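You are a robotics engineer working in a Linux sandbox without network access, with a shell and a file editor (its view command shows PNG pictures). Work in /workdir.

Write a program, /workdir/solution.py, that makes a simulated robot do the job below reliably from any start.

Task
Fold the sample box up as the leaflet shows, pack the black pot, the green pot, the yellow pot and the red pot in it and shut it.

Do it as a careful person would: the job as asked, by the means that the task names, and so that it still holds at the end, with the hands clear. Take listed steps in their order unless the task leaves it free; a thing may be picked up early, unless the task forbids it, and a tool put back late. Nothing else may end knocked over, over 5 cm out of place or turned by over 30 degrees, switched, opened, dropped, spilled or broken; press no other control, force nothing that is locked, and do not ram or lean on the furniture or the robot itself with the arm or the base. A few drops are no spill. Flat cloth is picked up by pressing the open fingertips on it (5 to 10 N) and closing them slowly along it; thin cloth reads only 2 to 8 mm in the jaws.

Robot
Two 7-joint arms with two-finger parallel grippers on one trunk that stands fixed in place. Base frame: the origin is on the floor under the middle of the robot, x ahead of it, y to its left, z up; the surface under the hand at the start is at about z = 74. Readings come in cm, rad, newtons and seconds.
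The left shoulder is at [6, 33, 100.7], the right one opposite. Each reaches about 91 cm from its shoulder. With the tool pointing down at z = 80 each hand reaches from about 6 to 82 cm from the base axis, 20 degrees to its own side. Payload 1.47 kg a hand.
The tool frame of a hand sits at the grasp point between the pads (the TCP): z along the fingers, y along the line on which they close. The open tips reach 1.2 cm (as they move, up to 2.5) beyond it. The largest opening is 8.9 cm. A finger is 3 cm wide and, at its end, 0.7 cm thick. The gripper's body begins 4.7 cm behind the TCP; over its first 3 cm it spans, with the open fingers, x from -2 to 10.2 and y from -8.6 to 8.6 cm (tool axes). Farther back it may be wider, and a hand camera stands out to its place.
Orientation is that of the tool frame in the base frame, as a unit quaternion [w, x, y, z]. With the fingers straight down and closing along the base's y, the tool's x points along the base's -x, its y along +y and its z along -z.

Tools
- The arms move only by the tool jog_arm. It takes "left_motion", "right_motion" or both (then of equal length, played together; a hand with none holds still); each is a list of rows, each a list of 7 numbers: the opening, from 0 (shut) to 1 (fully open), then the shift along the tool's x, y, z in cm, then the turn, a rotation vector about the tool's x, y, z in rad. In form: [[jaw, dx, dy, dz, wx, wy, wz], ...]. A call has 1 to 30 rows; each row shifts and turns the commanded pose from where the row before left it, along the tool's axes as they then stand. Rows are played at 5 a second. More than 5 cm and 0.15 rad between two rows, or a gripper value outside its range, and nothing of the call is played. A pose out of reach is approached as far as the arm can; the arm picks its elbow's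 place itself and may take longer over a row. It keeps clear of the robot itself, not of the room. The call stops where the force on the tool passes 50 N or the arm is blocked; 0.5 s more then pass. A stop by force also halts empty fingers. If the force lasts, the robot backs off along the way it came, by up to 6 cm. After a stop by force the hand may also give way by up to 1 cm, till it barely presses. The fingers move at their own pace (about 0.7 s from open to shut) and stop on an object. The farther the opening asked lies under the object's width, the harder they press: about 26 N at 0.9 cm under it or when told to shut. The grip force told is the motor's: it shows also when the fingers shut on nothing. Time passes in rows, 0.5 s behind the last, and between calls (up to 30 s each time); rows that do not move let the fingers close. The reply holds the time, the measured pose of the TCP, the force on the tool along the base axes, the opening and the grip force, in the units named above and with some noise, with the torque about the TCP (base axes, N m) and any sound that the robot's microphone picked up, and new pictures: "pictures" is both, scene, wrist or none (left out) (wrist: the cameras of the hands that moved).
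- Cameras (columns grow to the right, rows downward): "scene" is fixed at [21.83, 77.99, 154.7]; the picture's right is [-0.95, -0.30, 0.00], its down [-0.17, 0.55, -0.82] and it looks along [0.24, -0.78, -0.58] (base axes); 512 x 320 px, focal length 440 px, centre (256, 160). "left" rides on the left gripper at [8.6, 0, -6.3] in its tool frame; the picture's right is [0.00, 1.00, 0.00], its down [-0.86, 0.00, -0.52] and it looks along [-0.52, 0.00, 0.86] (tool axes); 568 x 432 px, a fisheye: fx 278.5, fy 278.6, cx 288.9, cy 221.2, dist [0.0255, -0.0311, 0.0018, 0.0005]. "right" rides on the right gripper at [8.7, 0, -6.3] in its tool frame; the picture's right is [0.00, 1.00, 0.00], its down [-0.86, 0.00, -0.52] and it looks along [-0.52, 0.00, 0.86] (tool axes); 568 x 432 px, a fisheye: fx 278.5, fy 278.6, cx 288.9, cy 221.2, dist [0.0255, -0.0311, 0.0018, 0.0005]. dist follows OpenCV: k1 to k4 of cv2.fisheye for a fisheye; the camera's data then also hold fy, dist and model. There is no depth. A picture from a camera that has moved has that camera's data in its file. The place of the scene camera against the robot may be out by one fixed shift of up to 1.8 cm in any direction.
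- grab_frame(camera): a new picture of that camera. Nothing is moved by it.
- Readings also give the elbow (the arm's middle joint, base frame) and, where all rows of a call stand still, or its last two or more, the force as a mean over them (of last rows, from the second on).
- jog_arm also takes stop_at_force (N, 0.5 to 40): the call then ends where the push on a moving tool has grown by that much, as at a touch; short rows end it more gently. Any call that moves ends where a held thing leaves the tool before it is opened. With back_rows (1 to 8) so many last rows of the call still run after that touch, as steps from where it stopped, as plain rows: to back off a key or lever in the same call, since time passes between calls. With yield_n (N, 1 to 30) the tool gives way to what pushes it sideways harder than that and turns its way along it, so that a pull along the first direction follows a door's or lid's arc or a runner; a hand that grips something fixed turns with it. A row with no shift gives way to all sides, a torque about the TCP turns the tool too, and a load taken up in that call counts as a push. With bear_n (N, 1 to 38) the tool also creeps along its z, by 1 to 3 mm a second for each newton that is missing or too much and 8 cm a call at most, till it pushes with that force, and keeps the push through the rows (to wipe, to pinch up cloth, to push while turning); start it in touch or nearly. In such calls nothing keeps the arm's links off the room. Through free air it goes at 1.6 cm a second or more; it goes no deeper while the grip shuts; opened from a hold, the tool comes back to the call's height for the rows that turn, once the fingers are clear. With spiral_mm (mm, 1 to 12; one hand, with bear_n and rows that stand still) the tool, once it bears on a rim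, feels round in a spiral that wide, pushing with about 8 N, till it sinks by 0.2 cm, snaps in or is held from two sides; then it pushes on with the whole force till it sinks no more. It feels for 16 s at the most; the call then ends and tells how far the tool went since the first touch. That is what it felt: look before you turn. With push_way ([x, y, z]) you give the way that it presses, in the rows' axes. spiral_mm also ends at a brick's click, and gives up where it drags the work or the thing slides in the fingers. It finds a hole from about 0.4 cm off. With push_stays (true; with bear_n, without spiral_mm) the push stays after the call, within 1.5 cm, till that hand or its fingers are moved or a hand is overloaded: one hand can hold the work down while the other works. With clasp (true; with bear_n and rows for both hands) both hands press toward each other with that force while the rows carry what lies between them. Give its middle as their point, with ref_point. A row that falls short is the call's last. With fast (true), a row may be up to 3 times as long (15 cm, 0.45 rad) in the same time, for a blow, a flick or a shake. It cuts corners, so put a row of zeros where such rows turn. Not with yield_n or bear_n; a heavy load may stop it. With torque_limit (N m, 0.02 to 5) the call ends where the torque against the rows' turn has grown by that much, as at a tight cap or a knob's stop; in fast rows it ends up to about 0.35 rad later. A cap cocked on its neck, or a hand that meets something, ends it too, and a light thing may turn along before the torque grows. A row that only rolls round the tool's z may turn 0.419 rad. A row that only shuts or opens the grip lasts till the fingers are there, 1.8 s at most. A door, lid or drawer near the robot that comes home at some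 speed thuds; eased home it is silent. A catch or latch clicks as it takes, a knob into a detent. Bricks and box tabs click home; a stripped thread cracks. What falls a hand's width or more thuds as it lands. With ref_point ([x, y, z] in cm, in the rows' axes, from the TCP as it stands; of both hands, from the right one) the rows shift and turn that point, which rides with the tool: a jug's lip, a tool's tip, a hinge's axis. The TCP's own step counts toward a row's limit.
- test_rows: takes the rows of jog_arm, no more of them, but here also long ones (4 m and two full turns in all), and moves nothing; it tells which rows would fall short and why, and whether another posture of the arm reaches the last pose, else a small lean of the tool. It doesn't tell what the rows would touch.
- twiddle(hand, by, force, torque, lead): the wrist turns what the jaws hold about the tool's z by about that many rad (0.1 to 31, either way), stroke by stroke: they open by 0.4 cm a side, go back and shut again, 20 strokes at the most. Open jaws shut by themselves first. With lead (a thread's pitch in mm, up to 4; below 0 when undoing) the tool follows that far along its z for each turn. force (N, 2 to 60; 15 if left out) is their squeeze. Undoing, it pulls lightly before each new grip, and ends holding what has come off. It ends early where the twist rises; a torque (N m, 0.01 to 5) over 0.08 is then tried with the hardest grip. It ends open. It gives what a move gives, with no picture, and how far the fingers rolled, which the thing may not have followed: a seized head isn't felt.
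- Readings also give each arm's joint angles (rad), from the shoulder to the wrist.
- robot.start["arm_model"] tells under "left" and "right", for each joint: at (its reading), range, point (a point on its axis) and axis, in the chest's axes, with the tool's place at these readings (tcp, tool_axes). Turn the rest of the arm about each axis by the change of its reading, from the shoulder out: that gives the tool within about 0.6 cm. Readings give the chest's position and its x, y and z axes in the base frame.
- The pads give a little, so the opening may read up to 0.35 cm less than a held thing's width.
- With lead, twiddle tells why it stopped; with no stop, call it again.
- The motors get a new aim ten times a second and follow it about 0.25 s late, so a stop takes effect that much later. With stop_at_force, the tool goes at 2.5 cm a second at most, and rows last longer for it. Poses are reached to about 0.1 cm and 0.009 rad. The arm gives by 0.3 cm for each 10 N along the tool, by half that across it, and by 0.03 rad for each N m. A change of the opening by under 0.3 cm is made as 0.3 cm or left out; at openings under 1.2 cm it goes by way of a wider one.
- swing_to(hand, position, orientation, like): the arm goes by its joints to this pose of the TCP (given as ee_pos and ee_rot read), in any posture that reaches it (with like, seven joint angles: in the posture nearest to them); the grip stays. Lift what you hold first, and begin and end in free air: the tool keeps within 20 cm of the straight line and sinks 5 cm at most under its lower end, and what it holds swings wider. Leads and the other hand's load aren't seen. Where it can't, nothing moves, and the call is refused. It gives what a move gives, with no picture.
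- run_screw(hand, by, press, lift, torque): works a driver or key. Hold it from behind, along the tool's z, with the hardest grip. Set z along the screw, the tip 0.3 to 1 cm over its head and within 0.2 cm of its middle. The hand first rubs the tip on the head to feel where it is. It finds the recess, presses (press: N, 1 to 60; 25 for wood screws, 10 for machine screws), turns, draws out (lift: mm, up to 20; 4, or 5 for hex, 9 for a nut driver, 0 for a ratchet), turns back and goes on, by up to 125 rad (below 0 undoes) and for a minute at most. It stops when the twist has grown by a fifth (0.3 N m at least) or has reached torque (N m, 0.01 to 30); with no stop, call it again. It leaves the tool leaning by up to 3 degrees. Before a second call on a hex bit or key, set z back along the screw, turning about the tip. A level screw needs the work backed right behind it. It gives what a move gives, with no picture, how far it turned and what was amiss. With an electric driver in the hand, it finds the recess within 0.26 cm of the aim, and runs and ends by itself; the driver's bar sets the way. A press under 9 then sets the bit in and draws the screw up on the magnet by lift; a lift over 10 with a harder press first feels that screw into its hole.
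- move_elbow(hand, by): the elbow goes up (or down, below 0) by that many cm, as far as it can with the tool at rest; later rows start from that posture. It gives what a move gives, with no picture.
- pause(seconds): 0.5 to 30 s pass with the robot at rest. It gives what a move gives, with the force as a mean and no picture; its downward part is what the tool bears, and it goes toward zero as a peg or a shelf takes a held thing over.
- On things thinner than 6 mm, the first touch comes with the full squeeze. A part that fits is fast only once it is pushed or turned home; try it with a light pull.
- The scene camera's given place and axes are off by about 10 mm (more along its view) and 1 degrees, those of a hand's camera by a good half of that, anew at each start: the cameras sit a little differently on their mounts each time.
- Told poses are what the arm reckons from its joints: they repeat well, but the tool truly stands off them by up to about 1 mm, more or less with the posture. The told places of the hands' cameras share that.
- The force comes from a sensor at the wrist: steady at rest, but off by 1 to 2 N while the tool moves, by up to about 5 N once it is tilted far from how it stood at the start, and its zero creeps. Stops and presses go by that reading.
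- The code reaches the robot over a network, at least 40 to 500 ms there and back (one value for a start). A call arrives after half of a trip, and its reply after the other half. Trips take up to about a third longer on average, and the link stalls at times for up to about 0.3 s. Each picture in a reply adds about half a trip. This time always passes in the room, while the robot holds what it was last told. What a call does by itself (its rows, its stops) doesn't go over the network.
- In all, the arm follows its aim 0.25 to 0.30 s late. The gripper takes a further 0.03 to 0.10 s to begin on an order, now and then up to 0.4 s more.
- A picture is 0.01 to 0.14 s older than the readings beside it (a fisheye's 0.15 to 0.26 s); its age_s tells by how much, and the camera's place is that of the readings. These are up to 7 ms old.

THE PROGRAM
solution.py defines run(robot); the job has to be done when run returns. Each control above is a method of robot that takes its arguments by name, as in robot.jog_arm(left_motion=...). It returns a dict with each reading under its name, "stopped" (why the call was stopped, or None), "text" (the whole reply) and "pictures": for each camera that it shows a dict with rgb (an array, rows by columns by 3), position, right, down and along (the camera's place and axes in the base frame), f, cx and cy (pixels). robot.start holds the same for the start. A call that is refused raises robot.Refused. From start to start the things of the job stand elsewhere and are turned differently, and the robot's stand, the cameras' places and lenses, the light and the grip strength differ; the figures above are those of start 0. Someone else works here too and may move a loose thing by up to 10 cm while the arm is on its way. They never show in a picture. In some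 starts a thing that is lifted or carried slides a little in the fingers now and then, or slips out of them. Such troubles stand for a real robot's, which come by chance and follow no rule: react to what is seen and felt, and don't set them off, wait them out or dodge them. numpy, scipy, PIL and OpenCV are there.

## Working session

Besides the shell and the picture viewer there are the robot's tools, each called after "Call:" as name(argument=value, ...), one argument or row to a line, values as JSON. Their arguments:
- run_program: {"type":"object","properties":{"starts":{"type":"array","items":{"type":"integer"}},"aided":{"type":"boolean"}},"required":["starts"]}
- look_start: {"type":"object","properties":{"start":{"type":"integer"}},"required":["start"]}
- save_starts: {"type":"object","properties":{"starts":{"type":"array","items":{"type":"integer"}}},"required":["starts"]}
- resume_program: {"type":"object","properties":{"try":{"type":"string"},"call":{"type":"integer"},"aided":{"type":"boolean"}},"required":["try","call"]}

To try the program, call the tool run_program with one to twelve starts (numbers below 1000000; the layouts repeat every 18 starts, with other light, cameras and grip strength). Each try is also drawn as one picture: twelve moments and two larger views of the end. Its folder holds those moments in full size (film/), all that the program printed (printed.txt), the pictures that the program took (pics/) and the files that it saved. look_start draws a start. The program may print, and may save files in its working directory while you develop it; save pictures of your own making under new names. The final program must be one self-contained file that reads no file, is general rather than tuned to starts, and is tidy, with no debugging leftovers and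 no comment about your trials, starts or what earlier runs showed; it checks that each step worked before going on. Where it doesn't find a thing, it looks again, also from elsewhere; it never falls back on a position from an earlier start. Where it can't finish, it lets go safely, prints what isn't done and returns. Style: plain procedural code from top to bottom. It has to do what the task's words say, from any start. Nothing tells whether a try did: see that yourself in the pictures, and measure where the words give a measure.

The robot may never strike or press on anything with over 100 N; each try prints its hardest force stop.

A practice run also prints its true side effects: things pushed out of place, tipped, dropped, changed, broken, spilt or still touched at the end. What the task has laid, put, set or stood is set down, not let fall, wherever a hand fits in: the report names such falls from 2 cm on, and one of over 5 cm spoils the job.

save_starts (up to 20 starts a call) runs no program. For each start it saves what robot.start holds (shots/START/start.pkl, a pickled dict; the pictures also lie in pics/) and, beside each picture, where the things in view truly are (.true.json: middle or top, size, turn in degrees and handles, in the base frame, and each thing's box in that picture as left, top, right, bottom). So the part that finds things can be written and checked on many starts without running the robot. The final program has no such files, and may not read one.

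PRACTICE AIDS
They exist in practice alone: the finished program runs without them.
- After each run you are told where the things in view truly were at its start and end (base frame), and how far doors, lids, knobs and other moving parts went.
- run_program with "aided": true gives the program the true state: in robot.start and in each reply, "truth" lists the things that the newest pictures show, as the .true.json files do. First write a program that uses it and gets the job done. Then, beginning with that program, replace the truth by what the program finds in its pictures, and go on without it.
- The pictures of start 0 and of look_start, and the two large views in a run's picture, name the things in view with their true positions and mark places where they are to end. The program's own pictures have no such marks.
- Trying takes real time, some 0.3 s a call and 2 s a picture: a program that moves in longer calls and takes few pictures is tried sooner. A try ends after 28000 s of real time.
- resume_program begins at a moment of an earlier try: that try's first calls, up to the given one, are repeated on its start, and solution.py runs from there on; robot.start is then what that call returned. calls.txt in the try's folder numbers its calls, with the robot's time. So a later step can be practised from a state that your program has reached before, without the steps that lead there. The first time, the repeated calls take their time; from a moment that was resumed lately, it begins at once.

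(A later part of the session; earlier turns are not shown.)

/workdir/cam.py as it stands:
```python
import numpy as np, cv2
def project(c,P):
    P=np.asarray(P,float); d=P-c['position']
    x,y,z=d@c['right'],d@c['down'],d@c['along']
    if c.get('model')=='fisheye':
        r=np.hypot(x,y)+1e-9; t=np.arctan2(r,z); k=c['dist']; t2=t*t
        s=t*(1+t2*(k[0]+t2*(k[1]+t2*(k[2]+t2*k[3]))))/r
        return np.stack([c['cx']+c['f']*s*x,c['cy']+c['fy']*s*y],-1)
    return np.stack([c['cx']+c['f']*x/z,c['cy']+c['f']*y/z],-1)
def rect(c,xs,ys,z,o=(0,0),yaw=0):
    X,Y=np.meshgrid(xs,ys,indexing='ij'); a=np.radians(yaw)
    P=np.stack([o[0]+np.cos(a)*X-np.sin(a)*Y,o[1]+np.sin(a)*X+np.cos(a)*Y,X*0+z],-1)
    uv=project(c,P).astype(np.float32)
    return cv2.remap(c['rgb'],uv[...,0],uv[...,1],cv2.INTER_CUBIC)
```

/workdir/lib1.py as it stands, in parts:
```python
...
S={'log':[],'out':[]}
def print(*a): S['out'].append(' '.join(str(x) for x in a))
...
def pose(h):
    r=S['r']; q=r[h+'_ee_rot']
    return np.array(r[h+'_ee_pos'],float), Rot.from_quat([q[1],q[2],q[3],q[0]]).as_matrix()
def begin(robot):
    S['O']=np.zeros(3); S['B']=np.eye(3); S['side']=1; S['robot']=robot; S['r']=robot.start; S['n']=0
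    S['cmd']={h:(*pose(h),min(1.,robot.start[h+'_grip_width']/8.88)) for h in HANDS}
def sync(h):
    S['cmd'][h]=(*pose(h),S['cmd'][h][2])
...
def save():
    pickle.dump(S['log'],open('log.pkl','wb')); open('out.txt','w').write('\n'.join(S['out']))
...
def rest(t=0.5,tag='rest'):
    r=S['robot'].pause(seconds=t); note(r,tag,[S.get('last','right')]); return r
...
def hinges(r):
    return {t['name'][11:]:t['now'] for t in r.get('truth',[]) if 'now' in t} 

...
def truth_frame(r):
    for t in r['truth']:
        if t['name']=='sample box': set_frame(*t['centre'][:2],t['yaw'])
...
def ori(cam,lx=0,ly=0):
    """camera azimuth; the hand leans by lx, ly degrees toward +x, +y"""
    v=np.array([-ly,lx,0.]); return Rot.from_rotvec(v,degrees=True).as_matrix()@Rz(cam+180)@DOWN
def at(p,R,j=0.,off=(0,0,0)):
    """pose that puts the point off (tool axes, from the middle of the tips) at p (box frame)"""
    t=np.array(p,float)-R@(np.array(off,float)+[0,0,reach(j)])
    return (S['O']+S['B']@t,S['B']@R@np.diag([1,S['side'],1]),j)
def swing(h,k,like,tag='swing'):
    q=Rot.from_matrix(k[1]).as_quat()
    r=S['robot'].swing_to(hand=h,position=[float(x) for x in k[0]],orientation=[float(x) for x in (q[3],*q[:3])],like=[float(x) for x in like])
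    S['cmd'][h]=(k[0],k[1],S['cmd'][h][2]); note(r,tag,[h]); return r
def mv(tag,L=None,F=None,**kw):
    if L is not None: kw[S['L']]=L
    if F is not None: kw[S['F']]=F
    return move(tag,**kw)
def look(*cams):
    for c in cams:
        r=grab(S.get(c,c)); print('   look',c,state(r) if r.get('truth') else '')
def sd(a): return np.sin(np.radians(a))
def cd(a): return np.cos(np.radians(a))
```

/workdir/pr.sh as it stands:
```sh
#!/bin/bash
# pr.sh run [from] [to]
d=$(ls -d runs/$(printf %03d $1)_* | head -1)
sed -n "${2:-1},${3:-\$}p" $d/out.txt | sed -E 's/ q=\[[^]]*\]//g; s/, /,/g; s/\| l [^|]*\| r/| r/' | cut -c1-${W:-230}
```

Call:
run_program(
  starts=[6],
  aided=true,
)

```text
start 6: the program ran to its end; ended at 122 s after 65 calls; force stops 0; side effects: sb box is still touched; picture: runs/010_start6/film.png
truly, at the start (base frame, cm): sample box middle [43.3, 0.1, 74.1], turned 0.0 degrees; black pot middle [64.6, 12.4, 75.2], turned 44.0 degrees; sample box inside top [43.3, 0.3, 74.3], turned 0.0 degrees; green pot middle [66.7, -5.2, 75.2], turned 45.0 degrees; yellow pot middle [63.0, -26.1, 75.2], turned 1.0 degrees; red pot middle [66.8, -14.3, 75.2], turned 59.0 degrees; sample box inner wall middle [43.3, -16.9, 74.1], turned to -0.0 degrees (shut 90.0, open 0.0); sample box wall top middle [43.3, -14.0, 74.1], turned to -0.0 degrees (shut 90.0, open 0.0); sample box front wall middle [43.3, -11.1, 74.1], turned to -0.0 degrees (shut 90.0, open 0.0); sample box left front ear middle [32.6, -11.1, 74.1], turned to -0.0 degrees (shut 90.0, open 0.0); sample box right front ear middle [54.0, -11.2, 74.1], turned to -0.0 degrees (shut 90.0, open 0.0); sample box left back ear middle [32.6, 11.3, 74.1], turned to 0.0 degrees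 (shut 90.0, open 0.0); sample box back wall middle [43.3, 11.3, 74.1], turned to -0.0 degrees (shut 90.0, open 0.0); sample box left lid wing middle [33.7, 22.4, 74.1], turned to 0.0 degrees (shut 90.0, open 0.0); sample box lid middle [43.4, 22.0, 74.1], turned to 0.0 degrees (shut 90.0, open 0.0); sample box left side middle [32.6, 0.1, 74.1], turned to -0.0 degrees (shut 90.0, open 0.0)
truly, at the end (base frame, cm): sample box middle [43.5, -0.1, 74.1], turned 0.0 degrees; black pot middle [64.6, 12.4, 75.2], turned 44.0 degrees; sample box inside top [43.5, 0.1, 74.3], turned 0.0 degrees; green pot middle [66.7, -5.2, 75.2], turned 45.0 degrees; yellow pot middle [63.0, -26.1, 75.2], turned 1.0 degrees; red pot middle [66.8, -14.3, 75.2], turned 59.0 degrees; sample box right side middle [54.2, -0.1, 74.2], turned to 1.2 degrees (shut 90.0, open 0.0); sample box left side middle [32.8, 0.0, 74.2], turned to 0.1 degrees (shut 90.0, open 0.0); sample box back wall middle [43.5, 11.2, 74.1], turned to 0.1 degrees (shut 90.0, open 0.0); sample box right back ear middle [54.2, 11.1, 74.2], turned to 0.1 degrees (shut 90.0, open 0.0); sample box front wall middle [43.5, -11.3, 74.1], turned to -0.0 degrees (shut 90.0, open 0.0); sample box right front ear middle [54.2, -11.3, 74.2], turned to -0.0 degrees (shut 90.0, open 0.0); sample box left back ear middle [32.8, 11.2, 74.2], turned to 0.1 degrees (shut 90.0, open 0.0); sample box wall top middle [43.4, -14.2, 74.2], turned to -0.0 degrees (shut 90.0, open 0.0); sample box left front ear middle [32.8, -11.3, 74.2], turned to -0.0 degrees (shut 90.0, open 0.0); sample box inner wall middle [43.4, -17.0, 74.2], turned to -0.0 degrees (shut 90.0, open 0.0)
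truly, parts that move: sample box inner wall turns from 90 (shut) to 0 (open) degrees: -0 at the start, -0 to -0 on the way, -0 at the end; sample box wall top turns from 90 (shut) to 0 (open) degrees: -0 at the start, -0 to -0 on the way, -0 at the end; sample box front wall turns from 90 (shut) to 0 (open) degrees: -0 at the start, -0 to -0 on the way, -0 at the end; sample box left front ear turns from 90 (shut) to 0 (open) degrees: -0 at the start, -0 to -0 on the way, -0 at the end; sample box right front ear turns from 90 (shut) to 0 (open) degrees: -0 at the start, -0 to -0 on the way, -0 at the end; sample box left back ear turns from 90 (shut) to 0 (open) degrees: 0 at the start, 0 to 0.1 on the way, 0.1 at the end; sample box back wall turns from 90 (shut) to 0 (open) degrees: -0 at the start, -0 to 0.1 on the way, 0.1 at the end; sample box left lid wing turns from 90 (shut) to 0 (open) degrees: 0 at the start, 0 to 0 on the way, 0 at the end
```

```bash
cd /workdir; W=110 ./pr.sh 10 5 | grep -v -E 'rest|out|back'
```

```text
5 t=17.3 bear | l tip=[-0.74,0.81,0.7] e=[0.0,0.0,0.0] 0.0 F=[-7.8,7.5,22.3] w=0.0  box=[0.0,0.0,0.1],0.0,0
6 t=20.5 touch | r tip=[15.93,0.0,-0.01] e=[-0.07,0.0,0.0] 0.2 F=[-0.1,-0.1,0.4] w=0.0 STOP row 12 (right hand
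VARIANT 0 0.3
8 t=23.9 edge | r tip=[15.39,-0.04,0.02] e=[0.0,-0.04,-0.0] 0.2 F=[-1.4,-1.1,3.5] w=0.0 STOP row 4 (right hand
9 t=25.4 pre | r tip=[15.33,-0.02,-0.01] e=[0.23,-0.02,-0.0] 0.3 F=[2.7,-0.4,3.4] w=0.0
10 t=28.7 arc | r tip=[13.81,-0.06,3.15] e=[0.1,-0.06,-0.16] 0.2 F=[0.4,0.0,0.7] w=0.0
   look L  box=[0.0,0.0,0.1],0.0,0
VARIANT -0.15 0.3
12 t=31.6 edge | r tip=[15.46,-0.08,0.01] e=[0.0,-0.08,-0.01] 0.1 F=[-1.6,-2.0,3.9] w=0.0 STOP row 4 (right ha
13 t=33.1 pre | r tip=[15.46,-0.08,0.01] e=[0.29,-0.08,0.17] 0.4 F=[1.1,-1.0,5.4] w=0.0
14 t=36.2 arc | r tip=[13.93,0.0,3.2] e=[0.15,0.0,-0.11] 0.1 F=[0.5,-0.2,0.7] w=0.0
   look L  box=[0.0,0.0,0.1],0.0,0
VARIANT 0 0.55
16 t=39.0 edge | r tip=[15.49,-0.06,0.0] e=[0.0,-0.06,-0.02] 0.1 F=[-1.9,-1.7,4.1] w=0.0 STOP row 4 (right han
17 t=40.6 pre | r tip=[15.21,-0.09,0.01] e=[0.26,-0.09,0.02] 0.3 F=[3.2,-0.4,3.9] w=0.0
18 t=43.7 arc | r tip=[13.81,-0.01,2.96] e=[0.17,-0.01,-0.18] 0.1 F=[0.5,0.0,0.8] w=0.0
   look L  box=[0.1,0.0,0.1],0.0,0
VARIANT -0.15 0.55
20 t=46.6 edge | r tip=[15.48,-0.05,-0.01] e=[0.0,-0.05,-0.03] 0.0 F=[-0.9,-0.8,3.5] w=0.0 STOP row 4 (right h
21 t=48.1 pre | r tip=[15.25,-0.07,-0.01] e=[0.31,-0.07,0.15] 0.4 F=[4.1,-0.2,4.9] w=0.0
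22 t=51.2 arc | r tip=[13.75,-0.04,2.95] e=[0.12,-0.04,-0.19] 0.0 F=[0.3,0.0,0.6] w=0.0
   look L  box=[0.1,0.0,0.1],0.0,0
VARIANT -0.2 0.8
24 t=53.9 edge | r tip=[15.53,-0.09,0.0] e=[0.0,-0.09,-0.02] 0.0 F=[-0.2,-1.0,3.8] w=0.0 STOP row 3 (right han
25 t=55.4 pre | r tip=[15.25,-0.12,0.02] e=[0.51,-0.12,0.23] 0.4 F=[4.9,-0.3,6.0] w=0.0
26 t=58.5 arc | r tip=[13.63,-0.08,2.83] e=[0.13,-0.08,-0.13] 0.0 F=[0.1,0.0,0.7] w=0.0
   look L sR=1 box=[0.1,-0.1,0.1],0.0,0
27 t=61.5 sweep | r tip=[11.92,-0.01,3.06] e=[0.12,-0.01,-0.14] 0.1 F=[0.3,-0.2,0.9] w=0.0
   look L sR=1 box=[0.1,-0.1,0.1],0.0,0
28 t=63.2 sweep | r tip=[10.97,-0.01,3.13] e=[0.17,-0.01,-0.07] 0.0 F=[0.3,0.3,1.0] w=0.0
   look L sR=1 box=[0.1,-0.1,0.1],0.0,0
29 t=65.0 sweep | r tip=[9.94,0.02,3.18] e=[0.14,0.02,-0.02] 0.1 F=[0.1,0.2,0.7] w=0.0
   look L sR=1 box=[0.1,-0.1,0.1],0.0,0
   look L sR=1 box=[0.1,-0.1,0.1],0.0,0
   look L sR=1 box=[0.1,-0.1,0.1],0.0,0
32 t=76.5 sweep | r tip=[8.98,0.0,2.57] e=[0.18,0.0,-0.13] 0.1 F=[0.5,-0.3,0.7] w=0.0
   look L sR=1 box=[0.1,-0.1,0.1],0.0,0
   look L sR=1 box=[0.1,-0.1,0.1],0.0,0
   look L sR=1 box=[0.1,-0.1,0.1],0.0,0
35 t=88.0 sweep | r tip=[7.98,-0.01,2.58] e=[0.18,-0.01,-0.12] 0.0 F=[0.4,0.0,0.8] w=0.0
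   look L sR=1 box=[0.1,-0.1,0.1],0.0,0
   look L sR=1 box=[0.1,-0.1,0.1],0.0,0
   look L sR=1 box=[0.1,-0.1,0.1],0.0,0
38 t=100.2 sweep | r tip=[7.04,0.04,2.59] e=[0.24,0.04,-0.11] 0.0 F=[-0.1,0.0,0.8] w=0.0
   look L sR=1 box=[0.2,-0.1,0.1],0.0,0
   look L sR=1 box=[0.2,-0.1,0.1],0.0,0
   look L sR=1 box=[0.2,-0.1,0.1],0.0,0
41 t=113.3 sweep | r tip=[6.07,-0.0,2.59] e=[0.28,-0.01,-0.11] 0.3 F=[1.2,-1.0,1.5] w=0.0
   look L sR=1 box=[0.2,-0.1,0.1],0.0,0
   look L sR=1 box=[0.2,-0.2,0.1],0.0,0
   look L sR=1 box=[0.2,-0.2,0.1],0.0,0
```

```bash
cd /workdir; cat >> lib1.py <<'EOF'
def free(tag,L=None,F=None,**kw):
    """move in free air, rest, and take the measured pose as the commanded one"""
    ks={}
    for n,k in (('L',L),('F',F)):
        if k is not None:
            k=k if isinstance(k,list) else [k]; ks[n]=k+[k[-1]]*2
    r=mv(tag,**ks,**kw)
    for n in ks:
        h=S[n]; p,R=pose(h)
        if np.linalg.norm(p-S['cmd'][h][0])>.1 or Rot.from_matrix(R.T@S['cmd'][h][1]).magnitude()>.01: sync(h)
    return r
def truth(r=None):
    for t in (r or S['log'][-1][1])['truth']:
        if t['name']=='sample box': return S['B'].T@(np.array(t['centre'])-S['O'])
EOF
cat lib1.py > solution.py; cat >> solution.py <<'EOF'
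def run(robot):
  try:
    begin(robot); truth_frame(robot.start); L,F=S['L'],S['F']
    swing(L,at([0,14,25],ori(90),1),[-0.2,0.1,0.6,2.0,0,1.0,1.6]); swing(F,at([10,-14,25],ori(0),1),[0.2,0.1,0.4,2.0,0,1.0,0.6])
    RH=ori(90,-10,15); R=ori(0); o=(-1.5,0,0)
    free('over',L=at([-2,1,2.5],RH,0),F=at([14.5,0,2],R,0,o))
    mv('touch',L=at([-2,1,-.5],RH,0),step=.2,stop_at_force=3)
    mv('bear',L=[S['cmd'][L]]*5,bear_n=25,push_stays=True,pictures='wrist')
    for z,pre in ((-.05,.3),(-.05,.55),(-.2,.55),(-.2,.8),(-.3,1.1)):
        print('VARIANT',z,pre)
        x=13.15+truth()[0]
        free('out',F=[at([14.5,0,3],R,0,o),at([x+.2,0,.8],R,0,o)])
        mv(f'pre',F=[at([x+.2,0,z],R,0,o),at([x,0,z],R,0,o)]+[at([x-pre,0,z],R,0,o)]*3,step=.3)
        mv(f'arc',F=[at([x-5+(5-pre)*cd(a),0,(5-pre)*sd(a)],R,0,o) for a in (4,8,12,16,20,25,30,35,40,45,45,45)])
        look('L')
        if hinges(S['log'][-1][1]).get('right side',0)>20: break
    else: return
    for xx in (10.3,9.3,8.3):
        mv('sweep',F=[at([xx,0,3.2],R,0,o)]*3,step=.5); look('L')
    mv('back',F=at([14,0,3.2],R,0,o),step=.5); look('L'); rest(3); look('L')
    for xx in (7.3,6.3,5.3,4.3):
        mv('sweep',F=[at([xx,0,2.7],R,0,o)]*3,step=.5); look('L')
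        mv('back',F=at([13,0,2.7],R,0,o),step=.5); look('L'); rest(3); look('L')
  finally: save()
EOF
```

```text
(no output)
```

Call:
run_program(
  starts=[6],
  aided=true,
)

```text
start 6: the program ran to its end; ended at 116 s after 59 calls; force stops 0; side effects: sb box is still touched; picture: runs/011_start6/film.png
truly, at the start (base frame, cm): sample box middle [43.3, 0.1, 74.1], turned 0.0 degrees; black pot middle [64.6, 12.4, 75.2], turned 44.0 degrees; sample box inside top [43.3, 0.3, 74.3], turned 0.0 degrees; green pot middle [66.7, -5.2, 75.2], turned 45.0 degrees; yellow pot middle [63.0, -26.1, 75.2], turned 1.0 degrees; red pot middle [66.8, -14.3, 75.2], turned 59.0 degrees; sample box inner wall middle [43.3, -16.9, 74.1], turned to -0.0 degrees (shut 90.0, open 0.0); sample box wall top middle [43.3, -14.0, 74.1], turned to -0.0 degrees (shut 90.0, open 0.0); sample box front wall middle [43.3, -11.1, 74.1], turned to -0.0 degrees (shut 90.0, open 0.0); sample box left front ear middle [32.6, -11.1, 74.1], turned to -0.0 degrees (shut 90.0, open 0.0); sample box right front ear middle [54.0, -11.2, 74.1], turned to -0.0 degrees (shut 90.0, open 0.0); sample box left back ear middle [32.6, 11.3, 74.1], turned to 0.0 degrees (shut 90.0, open 0.0); sample box back wall middle [43.3, 11.3, 74.1], turned to -0.0 degrees (shut 90.0, open 0.0); sample box left lid wing middle [33.7, 22.4, 74.1], turned to 0.0 degrees (shut 90.0, open 0.0); sample box lid middle [43.4, 22.0, 74.1], turned to 0.0 degrees (shut 90.0, open 0.0); sample box left side middle [32.6, 0.1, 74.1], turned to -0.0 degrees (shut 90.0, open 0.0)
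truly, at the end (base frame, cm): sample box middle [43.4, -0.1, 74.1], turned -1.0 degrees; black pot middle [64.6, 12.4, 75.2], turned 44.0 degrees; sample box inside top [43.4, 0.0, 74.3], turned -1.0 degrees; green pot middle [66.7, -5.2, 75.2], turned 45.0 degrees; yellow pot middle [63.0, -26.1, 75.2], turned 1.0 degrees; red pot middle [66.8, -14.3, 75.2], turned 59.0 degrees; sample box right side middle [52.1, -0.2, 76.7], turned to 77.9 degrees (shut 90.0, open 0.0); sample box left side middle [32.7, 0.0, 74.2], turned to 0.1 degrees (shut 90.0, open 0.0); sample box back wall middle [43.5, 11.1, 74.1], turned to 0.1 degrees (shut 90.0, open 0.0); sample box right back ear middle [52.3, 11.0, 76.6], turned to -1.3 degrees (shut 90.0, open 0.0); sample box front wall middle [43.3, -11.4, 74.1], turned to -0.0 degrees (shut 90.0, open 0.0); sample box right front ear middle [52.0, -11.5, 76.6], turned to -1.3 degrees (shut 90.0, open 0.0); sample box left back ear middle [32.8, 11.2, 74.2], turned to 0.1 degrees (shut 90.0, open 0.0); sample box left front ear middle [32.6, -11.3, 74.2], turned to -0.0 degrees (shut 90.0, open 0.0); sample box wall top middle [43.2, -14.2, 74.2], turned to -0.0 degrees (shut 90.0, open 0.0); sample box inner wall middle [43.2, -17.1, 74.2], turned to -0.0 degrees (shut 90.0, open 0.0)
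truly, parts that move: sample box inner wall turns from 90 (shut) to 0 (open) degrees: -0 at the start, -0 to -0 on the way, -0 at the end; sample box wall top turns from 90 (shut) to 0 (open) degrees: -0 at the start, -0 to -0 on the way, -0 at the end; sample box front wall turns from 90 (shut) to 0 (open) degrees: -0 at the start, -0 to -0 on the way, -0 at the end; sample box left front ear turns from 90 (shut) to 0 (open) degrees: -0 at the start, -0 to -0 on the way, -0 at the end; sample box right front ear turns from 90 (shut) to 0 (open) degrees: -0 at the start, -9.4 to -0 on the way, -1.3 at the end; sample box left back ear turns from 90 (shut) to 0 (open) degrees: 0 at the start, 0 to 0.1 on the way, 0.1 at the end; sample box back wall turns from 90 (shut) to 0 (open) degrees: -0 at the start, -0 to 0.1 on the way, 0.1 at the end; sample box left lid wing turns from 90 (shut) to 0 (open) degrees: 0 at the start, 0 to 0 on the way, 0 at the end
```

```bash
cd /workdir; W=110 ./pr.sh 11 5 | grep -v -E 'rest|out|back'
```

```text
5 t=16.9 bear | l tip=[-1.76,0.8,0.7] e=[0.0,0.0,0.0] 0.0 F=[-7.9,7.9,22.8] w=0.0  box=[0.0,0.0,0.1],0.0,0
VARIANT -0.05 0.3
7 t=20.6 pre | r tip=[14.75,0.01,0.16] e=[0.37,0.01,0.21] 0.8 F=[6.6,1.5,0.7] w=0.0
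8 t=23.8 arc | r tip=[12.96,0.09,3.4] e=[-0.01,0.09,0.08] 0.2 F=[0.0,0.2,0.4] w=0.0
   look L  box=[0.0,0.0,0.1],0.0,0
VARIANT -0.05 0.55
10 t=27.9 pre | r tip=[14.74,-0.01,0.29] e=[0.6,-0.02,0.34] 1.1 F=[9.6,1.8,0.0] w=0.0
11 t=31.0 arc | r tip=[12.74,0.08,3.23] e=[-0.06,0.08,0.09] 0.2 F=[0.6,0.2,0.5] w=0.0
   look L  box=[0.0,0.0,0.1],0.0,0
VARIANT -0.2 0.55
13 t=35.3 pre | r tip=[14.76,0.0,0.15] e=[0.62,0.0,0.35] 1.1 F=[10.0,1.5,0.5] w=0.0
14 t=38.4 arc | r tip=[12.79,0.04,3.22] e=[-0.01,0.04,0.08] 0.2 F=[0.5,-0.1,0.4] w=0.0
   look L  box=[0.0,-0.1,0.1],0.0,0
VARIANT -0.2 0.8
16 t=42.9 pre | r tip=[14.75,-0.03,0.19] e=[0.85,-0.04,0.39] 1.4 F=[12.8,2.8,0.5] w=0.0
17 t=46.0 arc | r tip=[12.65,-0.03,2.96] e=[0.03,-0.03,-0.01] 0.2 F=[0.7,-0.4,0.6] w=0.0
   look L sR=7 box=[0.0,-0.1,0.1],0.0,0
VARIANT -0.3 1.1
19 t=50.7 pre | r tip=[14.65,-0.08,0.31] e=[1.04,-0.09,0.6] 1.6 F=[15.6,3.0,1.9] w=0.0
20 t=53.8 arc | r tip=[13.06,-0.08,3.26] e=[0.61,-0.09,0.51] 1.1 F=[8.9,0.9,3.8] w=0.0
   look L sR=49 box=[0.0,-0.1,0.1],-1.0,0
21 t=55.6 sweep | r tip=[12.33,-0.11,3.61] e=[0.5,-0.11,0.41] 0.8 F=[6.5,0.4,3.8] w=0.0
   look L sR=60 box=[0.0,-0.1,0.1],-1.0,0
22 t=57.4 sweep | r tip=[11.18,-0.17,3.45] e=[0.37,-0.17,0.25] 0.5 F=[4.5,-0.5,2.3] w=0.0
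   look L sR=74 box=[0.0,-0.1,0.1],-1.0,0
23 t=59.1 sweep | r tip=[10.1,-0.16,3.38] e=[0.29,-0.16,0.18] 0.5 F=[3.6,-0.7,2.3] w=0.0
   look L sR=87 box=[0.0,-0.1,0.1],-1.0,0
   look L sR=44 box=[0.0,-0.1,0.1],-1.0,0
   look L sR=44 box=[0.0,-0.2,0.1],-1.0,0
26 t=70.6 sweep | r tip=[9.11,-0.04,2.79] e=[0.29,-0.04,0.09] 0.5 F=[6.4,0.6,0.8] w=0.0
   look L sR=105 box=[0.0,-0.2,0.1],-1.0,0
   look L sR=54 box=[0.0,-0.2,0.1],-1.0,0
   look L sR=54 box=[0.0,-0.2,0.1],-1.0,0
29 t=82.1 sweep | r tip=[8.11,-0.07,2.77] e=[0.29,-0.07,0.07] 0.5 F=[5.8,-0.9,1.4] w=0.0
   look L sR=124 box=[0.0,-0.2,0.1],-1.0,0
   look L sR=64 box=[0.0,-0.2,0.1],-1.0,0
   look L sR=64 box=[0.1,-0.2,0.1],-1.0,0
32 t=94.4 sweep | r tip=[7.24,-0.08,2.83] e=[0.42,-0.08,0.13] 0.7 F=[5.0,-0.3,1.8] w=0.0
   look L sR=135 box=[0.1,-0.2,0.1],-1.0,0
   look L sR=72 eRF=-1 box=[0.1,-0.2,0.1],-1.0,0
   look L sR=72 eRF=-1 box=[0.1,-0.2,0.1],-1.0,0
35 t=107.4 sweep | r tip=[6.52,-0.07,3.07] e=[0.69,-0.08,0.37] 0.9 F=[8.0,-0.5,3.9] w=0.0
   look L sR=139 eRF=-9 eRB=-9 box=[0.1,-0.2,0.1],-1.0,0
   look L sR=78 eRF=-1 eRB=-1 box=[0.1,-0.2,0.1],-1.0,0
   look L sR=78 eRF=-1 eRB=-1 box=[0.1,-0.2,0.1],-1.0,0
```

```bash
cd /workdir; cat lib1.py > solution.py; cat >> solution.py <<'EOF'
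def run(robot):
  try:
    begin(robot); truth_frame(robot.start); L,F=S['L'],S['F']
    swing(L,at([0,14,25],ori(90),1),[-0.2,0.1,0.6,2.0,0,1.0,1.6]); swing(F,at([10,-14,25],ori(0),1),[0.2,0.1,0.4,2.0,0,1.0,0.6])
    RH=ori(90,-15,10); R=ori(0); o=(-1.5,0,0)
    free('over',L=at([-4,1,2.5],RH,0),F=at([14.5,0,2],R,0,o))
    mv('touch',L=at([-4,1,-.5],RH,0),step=.2,stop_at_force=3)
    mv('bear',L=[S['cmd'][L]]*5,bear_n=25,push_stays=True,pictures='wrist')
    for z,pre in ((-.4,.3),(-.5,.45),(-.6,.6),(-.7,.8)):
        print('VARIANT',z,pre)
        x=13.15+truth()[0]
        free('out',F=[at([14.5,0,3],R,0,o),at([x+.3,0,.8],R,0,o)])
        mv(f'pre',F=[at([x+.3,0,-.15],R,0,o),at([x,0,-.2],R,0,o)]+[at([x-pre,0,z],R,0,o)]*3,step=.3)
        mv(f'arc',F=[at([x-5-pre+5*cd(a),0,z+5*sd(a)],R,0,o) for a in (3,6,9,12,16,20,25,30,35,40,45,45,45)])
        look('L')
        if hinges(S['log'][-1][1]).get('right side',0)>20: break
    else: return
    def P(a,r=3.6): return at([8.15+r*cd(a)+.15*sd(a),0,.15+r*sd(a)-.15*cd(a)],R,0,o)
    out=at([13,0,3.4],R,0,o)
    for a,t in ((105,0),(105,0),(105,0),(105,10),(105,30),(125,0),(125,30),(140,0),(155,0),(170,0),(180,0),(180,20)):
        way=[P(b) for b in range(90,a+1,5)]
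        mv(f'fold{a}',F=way+way[-1:]*2,step=1); 
        if t: rest(t)
        print(a,t,S['r'][F+'_force']); look('L')
        mv('back',F=way[::-2]+[out],step=1); look('L')
  finally: save()
EOF
```

```text
(no output)
```

Call:
run_program(
  starts=[6],
  aided=true,
)

```text
start 6: the program ran to its end; ended at 220 s after 69 calls; force stops 0; side effects: sb box is still touched; picture: runs/012_start6/film.png
truly, at the start (base frame, cm): sample box middle [43.3, 0.1, 74.1], turned 0.0 degrees; black pot middle [64.6, 12.4, 75.2], turned 44.0 degrees; sample box inside top [43.3, 0.3, 74.3], turned 0.0 degrees; green pot middle [66.7, -5.2, 75.2], turned 45.0 degrees; yellow pot middle [63.0, -26.1, 75.2], turned 1.0 degrees; red pot middle [66.8, -14.3, 75.2], turned 59.0 degrees; sample box inner wall middle [43.3, -16.9, 74.1], turned to -0.0 degrees (shut 90.0, open 0.0); sample box wall top middle [43.3, -14.0, 74.1], turned to -0.0 degrees (shut 90.0, open 0.0); sample box front wall middle [43.3, -11.1, 74.1], turned to -0.0 degrees (shut 90.0, open 0.0); sample box left front ear middle [32.6, -11.1, 74.1], turned to -0.0 degrees (shut 90.0, open 0.0); sample box right front ear middle [54.0, -11.2, 74.1], turned to -0.0 degrees (shut 90.0, open 0.0); sample box left back ear middle [32.6, 11.3, 74.1], turned to 0.0 degrees (shut 90.0, open 0.0); sample box back wall middle [43.3, 11.3, 74.1], turned to -0.0 degrees (shut 90.0, open 0.0); sample box left lid wing middle [33.7, 22.4, 74.1], turned to 0.0 degrees (shut 90.0, open 0.0); sample box lid middle [43.4, 22.0, 74.1], turned to 0.0 degrees (shut 90.0, open 0.0); sample box left side middle [32.6, 0.1, 74.1], turned to -0.0 degrees (shut 90.0, open 0.0)
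truly, at the end (base frame, cm): sample box middle [43.5, -0.2, 74.1], turned 0.0 degrees; black pot middle [64.6, 12.4, 75.2], turned 44.0 degrees; sample box inside top [43.5, 0.0, 74.3], turned 0.0 degrees; green pot middle [66.7, -5.2, 75.2], turned 45.0 degrees; yellow pot middle [63.0, -26.1, 75.2], turned 1.0 degrees; red pot middle [66.8, -14.3, 75.2], turned 59.0 degrees; sample box left side middle [32.8, -0.1, 74.2], turned to 0.2 degrees (shut 90.0, open 0.0); sample box right side middle [51.4, -0.2, 76.7], turned to 96.0 degrees (shut 90.0, open 0.0); sample box back wall middle [43.6, 11.0, 74.2], turned to 0.2 degrees (shut 90.0, open 0.0); sample box right back ear middle [53.5, 10.1, 76.9], turned to -43.8 degrees (shut 90.0, open 0.0); sample box right front ear middle [53.4, -10.7, 76.9], turned to -43.8 degrees (shut 90.0, open 0.0); sample box left back ear middle [32.9, 11.1, 74.2], turned to 0.2 degrees (shut 90.0, open 0.0); sample box front wall middle [43.5, -11.4, 74.2], turned to 0.0 degrees (shut 90.0, open 0.0); sample box left front ear middle [32.8, -11.4, 74.2], turned to -0.0 degrees (shut 90.0, open 0.0); sample box wall top middle [43.4, -14.3, 74.2], turned to -0.0 degrees (shut 90.0, open 0.0); sample box inner wall middle [43.4, -17.1, 74.2], turned to -0.0 degrees (shut 90.0, open 0.0)
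truly, parts that move: sample box inner wall turns from 90 (shut) to 0 (open) degrees: -0 at the start, -0 to -0 on the way, -0 at the end; sample box wall top turns from 90 (shut) to 0 (open) degrees: -0 at the start, -0 to -0 on the way, -0 at the end; sample box front wall turns from 90 (shut) to 0 (open) degrees: -0 at the start, -0 to -0 on the way, 0 at the end; sample box left front ear turns from 90 (shut) to 0 (open) degrees: -0 at the start, -0 to -0 on the way, -0 at the end; sample box right front ear turns from 90 (shut) to 0 (open) degrees: -0 at the start, -76.6 to -0 on the way, -43.8 at the end; sample box left back ear turns from 90 (shut) to 0 (open) degrees: 0 at the start, 0 to 0.2 on the way, 0.2 at the end; sample box back wall turns from 90 (shut) to 0 (open) degrees: -0 at the start, -0 to 0.2 on the way, 0.2 at the end; sample box left lid wing turns from 90 (shut) to 0 (open) degrees: 0 at the start, 0 to 0 on the way, 0 at the end
```

```bash
cd /workdir; W=110 ./pr.sh 12 5 | grep -v -E 'rest|out|back'
```

```text
5 t=17.0 bear | l tip=[-3.9,0.83,0.57] e=[0.0,0.0,0.0] 0.0 F=[-8.4,7.5,22.5] w=0.0  box=[0.0,0.0,0.1],0.0,0
VARIANT -0.4 0.3
7 t=21.3 pre | r tip=[14.76,-0.09,-0.01] e=[0.4,-0.1,0.39] 0.5 F=[4.7,0.1,4.0] w=0.0
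8 t=24.6 arc | r tip=[12.94,0.0,3.13] e=[0.05,0.0,-0.0] 0.2 F=[0.2,0.0,0.4] w=0.0
   look L  box=[0.0,0.0,0.1],0.0,0
VARIANT -0.5 0.45
10 t=29.1 pre | r tip=[14.79,-0.11,0.02] e=[0.57,-0.12,0.52] 0.6 F=[5.9,0.0,5.2] w=0.0
11 t=32.5 arc | r tip=[12.77,-0.1,3.05] e=[0.03,-0.1,0.02] 0.2 F=[1.0,0.0,0.3] w=0.0
   look L  box=[0.0,-0.1,0.1],0.0,0
VARIANT -0.6 0.6
13 t=37.2 pre | r tip=[14.79,-0.08,0.0] e=[0.71,-0.09,0.6] 0.8 F=[8.3,0.4,5.6] w=0.0
14 t=40.5 arc | r tip=[13.42,-0.15,3.54] e=[0.79,-0.16,0.61] 1.0 F=[10.6,1.2,4.3] w=0.0
   look L sR=44 box=[0.0,-0.1,0.1],0.0,0
15 t=43.0 fold105 | r tip=[9.12,-0.14,3.75] e=[0.25,-0.14,0.09] 0.4 F=[4.3,-0.8,1.1] w=0.0
105 0 [4.3,-0.8,1.1]
   look L sR=101 box=[0.0,-0.1,0.1],0.0,0
   look L sR=52 box=[0.0,-0.1,0.1],0.0,0
17 t=48.6 fold105 | r tip=[9.0,-0.07,3.7] e=[0.14,-0.07,0.04] 0.3 F=[4.6,0.2,0.7] w=0.0
105 0 [4.6,0.2,0.7]
   look L sR=103 box=[0.1,-0.1,0.1],0.0,0
   look L sR=55 box=[0.1,-0.1,0.1],0.0,0
19 t=54.1 fold105 | r tip=[9.09,-0.07,3.71] e=[0.23,-0.07,0.05] 0.3 F=[4.1,-0.7,1.4] w=0.0
105 0 [4.1,-0.7,1.4]
   look L sR=102 box=[0.1,-0.1,0.1],0.0,0
   look L sR=57 box=[0.1,-0.1,0.1],0.0,0
21 t=59.7 fold105 | r tip=[9.12,-0.05,3.68] e=[0.26,-0.05,0.02] 0.3 F=[4.2,0.7,0.8] w=0.0
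105 10 [4.0,0.0,1.1]
   look L sR=102 box=[0.1,-0.1,0.1],0.0,0
   look L sR=59 box=[0.1,-0.1,0.1],0.0,0
24 t=75.9 fold105 | r tip=[9.14,-0.07,3.65] e=[0.28,-0.07,-0.01] 0.3 F=[3.6,-0.4,1.3] w=0.0
105 30 [3.6,-1.0,1.3]
   look L sR=102 box=[0.1,-0.2,0.1],0.0,0
   look L sR=59 box=[0.1,-0.2,0.1],0.0,0
27 t=112.9 fold125 | r tip=[8.12,-0.07,3.27] e=[0.4,-0.07,0.09] 0.3 F=[4.3,0.1,1.7] w=0.0
125 0 [4.3,0.1,1.7]
   look L sR=120 box=[0.1,-0.2,0.1],0.0,0
   look L sR=65 box=[0.1,-0.2,0.1],0.0,0
29 t=119.7 fold125 | r tip=[8.12,-0.04,3.28] e=[0.41,-0.04,0.1] 0.3 F=[3.7,0.2,2.3] w=0.0
125 30 [3.5,-0.6,2.2]
   look L sR=121 box=[0.2,-0.2,0.1],0.0,0
   look L sR=71 box=[0.2,-0.2,0.1],0.0,0
32 t=157.7 fold140 | r tip=[7.42,-0.06,2.73] e=[0.43,-0.06,0.16] 0.2 F=[3.3,-1.4,3.9] w=0.0
140 0 [3.3,-1.4,3.9]
   look L sR=135 box=[0.2,-0.2,0.1],0.0,0
   look L sR=76 eRF=-1 box=[0.2,-0.2,0.1],0.0,0
34 t=166.1 fold155 | r tip=[7.19,-0.03,2.45] e=[0.73,-0.04,0.65] 0.5 F=[4.0,-2.9,11.6] w=0.0
155 0 [4.0,-2.9,11.6]
   look L sR=141 eRF=-13 eRB=-12 box=[0.2,-0.3,0.1],0.0,0
   look L sR=80 eRF=-1 eRB=-1 box=[0.2,-0.3,0.1],0.0,0
36 t=175.3 fold170 | r tip=[7.12,0.03,2.08] e=[0.97,0.02,1.16] 0.6 F=[3.0,-4.5,19.6] w=0.0
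170 0 [3.0,-4.5,19.6]
   look L sR=146 eRF=-26 eRB=-26 box=[0.2,-0.3,0.1],0.0,0
   look L sR=84 eRF=-11 eRB=-11 box=[0.2,-0.3,0.1],0.0,0
38 t=185.0 fold180 | r tip=[7.08,0.08,1.69] e=[1.02,0.06,1.39] 0.6 F=[2.3,-4.0,22.9] w=0.0
180 0 [2.3,-4.0,22.9]
   look L sR=154 eRF=-52 eRB=-52 box=[0.2,-0.3,0.1],0.0,0
   look L sR=89 eRF=-34 eRB=-34 box=[0.2,-0.3,0.1],0.0,0
40 t=195.0 fold180 | r tip=[6.77,0.04,1.36] e=[0.72,0.03,1.06] 0.3 F=[-1.4,-4.7,20.5] w=0.0
180 20 [-0.7,-4.0,19.8]
   look L sR=160 eRF=-77 eRB=-77 box=[0.2,-0.3,0.1],0.0,0
   look L sR=96 eRF=-44 eRB=-44 box=[0.2,-0.3,0.1],0.0,0
```

```bash
cd /workdir; cat lib1.py > solution.py; cat >> solution.py <<'EOF'
def run(robot):
  try:
    begin(robot); truth_frame(robot.start); L,F=S['L'],S['F']
    swing(L,at([0,24,28],ori(90,0,59),0),[-0.2,-0.2,0.3,2.5,1.2,1.2,1.0]); swing(F,at([0,-8,14],ori(0),0),[0.2,0.1,0.4,2.0,0,1.0,0.6])
    free('a',L=at([0,16,32],ori(90,0,59),1),F=at([0,-8,14],ori(0),0)); look('L')
    free('a',F=at([0,-8,14],ori(0),1)); rest(); look('L')
    free('a',F=at([0,-8,14],ori(-90),1)); look('L')
    free('a',F=at([0,-8,14],ori(-90),0)); rest(); look('L')
  finally: save()
EOF
```

```text
(no output)
```

Call:
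run_program(
  starts=[6],
  aided=true,
)

```text
start 6: the program ran to its end; ended at 20 s after 12 calls; force stops 0; side effects: none; picture: runs/013_start6/film.png
truly, at the start (base frame, cm): sample box middle [43.3, 0.1, 74.1], turned 0.0 degrees; black pot middle [64.6, 12.4, 75.2], turned 44.0 degrees; sample box inside top [43.3, 0.3, 74.3], turned 0.0 degrees; green pot middle [66.7, -5.2, 75.2], turned 45.0 degrees; yellow pot middle [63.0, -26.1, 75.2], turned 1.0 degrees; red pot middle [66.8, -14.3, 75.2], turned 59.0 degrees; sample box inner wall middle [43.3, -16.9, 74.1], turned to -0.0 degrees (shut 90.0, open 0.0); sample box wall top middle [43.3, -14.0, 74.1], turned to -0.0 degrees (shut 90.0, open 0.0); sample box front wall middle [43.3, -11.1, 74.1], turned to -0.0 degrees (shut 90.0, open 0.0); sample box left front ear middle [32.6, -11.1, 74.1], turned to -0.0 degrees (shut 90.0, open 0.0); sample box right front ear middle [54.0, -11.2, 74.1], turned to -0.0 degrees (shut 90.0, open 0.0); sample box left back ear middle [32.6, 11.3, 74.1], turned to 0.0 degrees (shut 90.0, open 0.0); sample box back wall middle [43.3, 11.3, 74.1], turned to -0.0 degrees (shut 90.0, open 0.0); sample box left lid wing middle [33.7, 22.4, 74.1], turned to 0.0 degrees (shut 90.0, open 0.0); sample box lid middle [43.4, 22.0, 74.1], turned to 0.0 degrees (shut 90.0, open 0.0); sample box left side middle [32.6, 0.1, 74.1], turned to -0.0 degrees (shut 90.0, open 0.0)
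truly, at the end (base frame, cm): sample box middle [43.3, 0.1, 74.1], turned 0.0 degrees; black pot middle [64.6, 12.4, 75.2], turned 44.0 degrees; sample box inside top [43.3, 0.3, 74.3], turned 0.0 degrees; green pot middle [66.7, -5.2, 75.2], turned 45.0 degrees; yellow pot middle [63.0, -26.1, 75.2], turned 1.0 degrees; red pot middle [66.8, -14.3, 75.2], turned 59.0 degrees; sample box front wall middle [43.3, -11.1, 74.1], turned to -0.0 degrees (shut 90.0, open 0.0); sample box wall top middle [43.3, -14.0, 74.1], turned to -0.0 degrees (shut 90.0, open 0.0); sample box inner wall middle [43.3, -16.9, 74.1], turned to -0.0 degrees (shut 90.0, open 0.0); sample box left front ear middle [32.6, -11.1, 74.1], turned to -0.0 degrees (shut 90.0, open 0.0); sample box right front ear middle [54.0, -11.2, 74.1], turned to -0.0 degrees (shut 90.0, open 0.0); sample box left side middle [32.6, 0.1, 74.1], turned to -0.0 degrees (shut 90.0, open 0.0); sample box right side middle [54.0, 0.1, 74.1], turned to -0.0 degrees (shut 90.0, open 0.0); sample box back wall middle [43.3, 11.3, 74.1], turned to -0.0 degrees (shut 90.0, open 0.0); sample box left back ear middle [32.6, 11.3, 74.1], turned to 0.0 degrees (shut 90.0, open 0.0); sample box right back ear middle [54.0, 11.2, 74.1], turned to 0.0 degrees (shut 90.0, open 0.0)
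truly, parts that move: sample box inner wall turns from 90 (shut) to 0 (open) degrees: -0 at the start, -0 to -0 on the way, -0 at the end; sample box wall top turns from 90 (shut) to 0 (open) degrees: -0 at the start, -0 to -0 on the way, -0 at the end; sample box front wall turns from 90 (shut) to 0 (open) degrees: -0 at the start, -0 to -0 on the way, -0 at the end; sample box left front ear turns from 90 (shut) to 0 (open) degrees: -0 at the start, -0 to -0 on the way, -0 at the end; sample box right front ear turns from 90 (shut) to 0 (open) degrees: -0 at the start, -0 to -0 on the way, -0 at the end; sample box left back ear turns from 90 (shut) to 0 (open) degrees: 0 at the start, 0 to 0 on the way, 0 at the end; sample box back wall turns from 90 (shut) to 0 (open) degrees: -0 at the start, -0 to -0 on the way, -0 at the end; sample box left lid wing turns from 90 (shut) to 0 (open) degrees: 0 at the start, 0 to 0 on the way, 0 at the end
```

```bash
cd /workdir; W=200 ./pr.sh 13; python3 -c "
import pickle,numpy as np,cv2
from cam import *
L=pickle.load(open('runs/013_start6/log.pkl','rb'))
out=[]
for t,r,c in L:
    if t!='grab': continue
    p=r['pictures']['left']; s=20
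    X,Z=np.meshgrid(np.arange(-16,16,1/s),np.arange(38,-2,-1/s))
    P=np.stack([43.3+X,X*0-7.9,88+Z],-1)
    uv=project(p,P).astype(np.float32); im=cv2.remap(p['rgb'],uv[...,0],uv[...,1],cv2.INTER_CUBIC)
    for x in range(-16,16):
        for z in range(-2,38):
            cv2.circle(im,(int((x+16)*s),int((38-z)*s)),1 if (x%5 or z%5) else 3,(255,0,0),-1)
    out.append(im)
cv2.imwrite('tmp/a.png',np.vstack([np.hstack(out[:2]),np.hstack(out[2:])])[...,::-1])
"
```

```text
1 t=4.6 swing | l tip=[-0.05,25.07,28.58] e=[-0.05,0.02,-0.05] 0.3 F=[-0.3,-0.4,-0.2] w=8.89
2 t=8.9 swing | r tip=[-0.0,-8.02,15.21] e=[0.0,-0.02,-0.01] 0.3 F=[0.2,0.1,0.3] w=8.89
3 t=10.6 a | r tip=[-0.01,-8.0,13.99] e=[0.0,0.0,-0.01] 0.3 F=[-0.2,0.0,0.1] w=0.0
   look L  box=[0.0,0.0,0.1],0.0,0
4 t=12.2 a | r tip=[-0.05,-8.02,14.0] e=[-0.05,-0.02,0.0] 0.3 F=[0.2,-0.5,0.6] w=8.89
5 t=13.4 rest | r tip=[-0.06,-8.02,14.0] e=[-0.06,-0.02,0.0] 0.3 F=[0.0,0.2,0.7] w=8.89
   look L  box=[0.0,0.0,0.1],0.0,0
6 t=17.1 a | r tip=[-0.02,-8.05,14.01] e=[-0.02,-0.05,0.01] 0.2 F=[0.2,0.0,0.2] w=8.89
   look L  box=[0.0,0.0,0.1],0.0,0
7 t=18.7 a | r tip=[-0.03,-8.03,14.01] e=[-0.02,-0.03,0.01] 0.2 F=[0.0,0.1,0.3] w=0.0
8 t=19.9 rest | r tip=[-0.03,-8.03,14.01] e=[-0.02,-0.03,0.01] 0.2 F=[-0.1,-0.2,0.3] w=0.0
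   look L  box=[0.0,0.0,0.1],0.0,0
```

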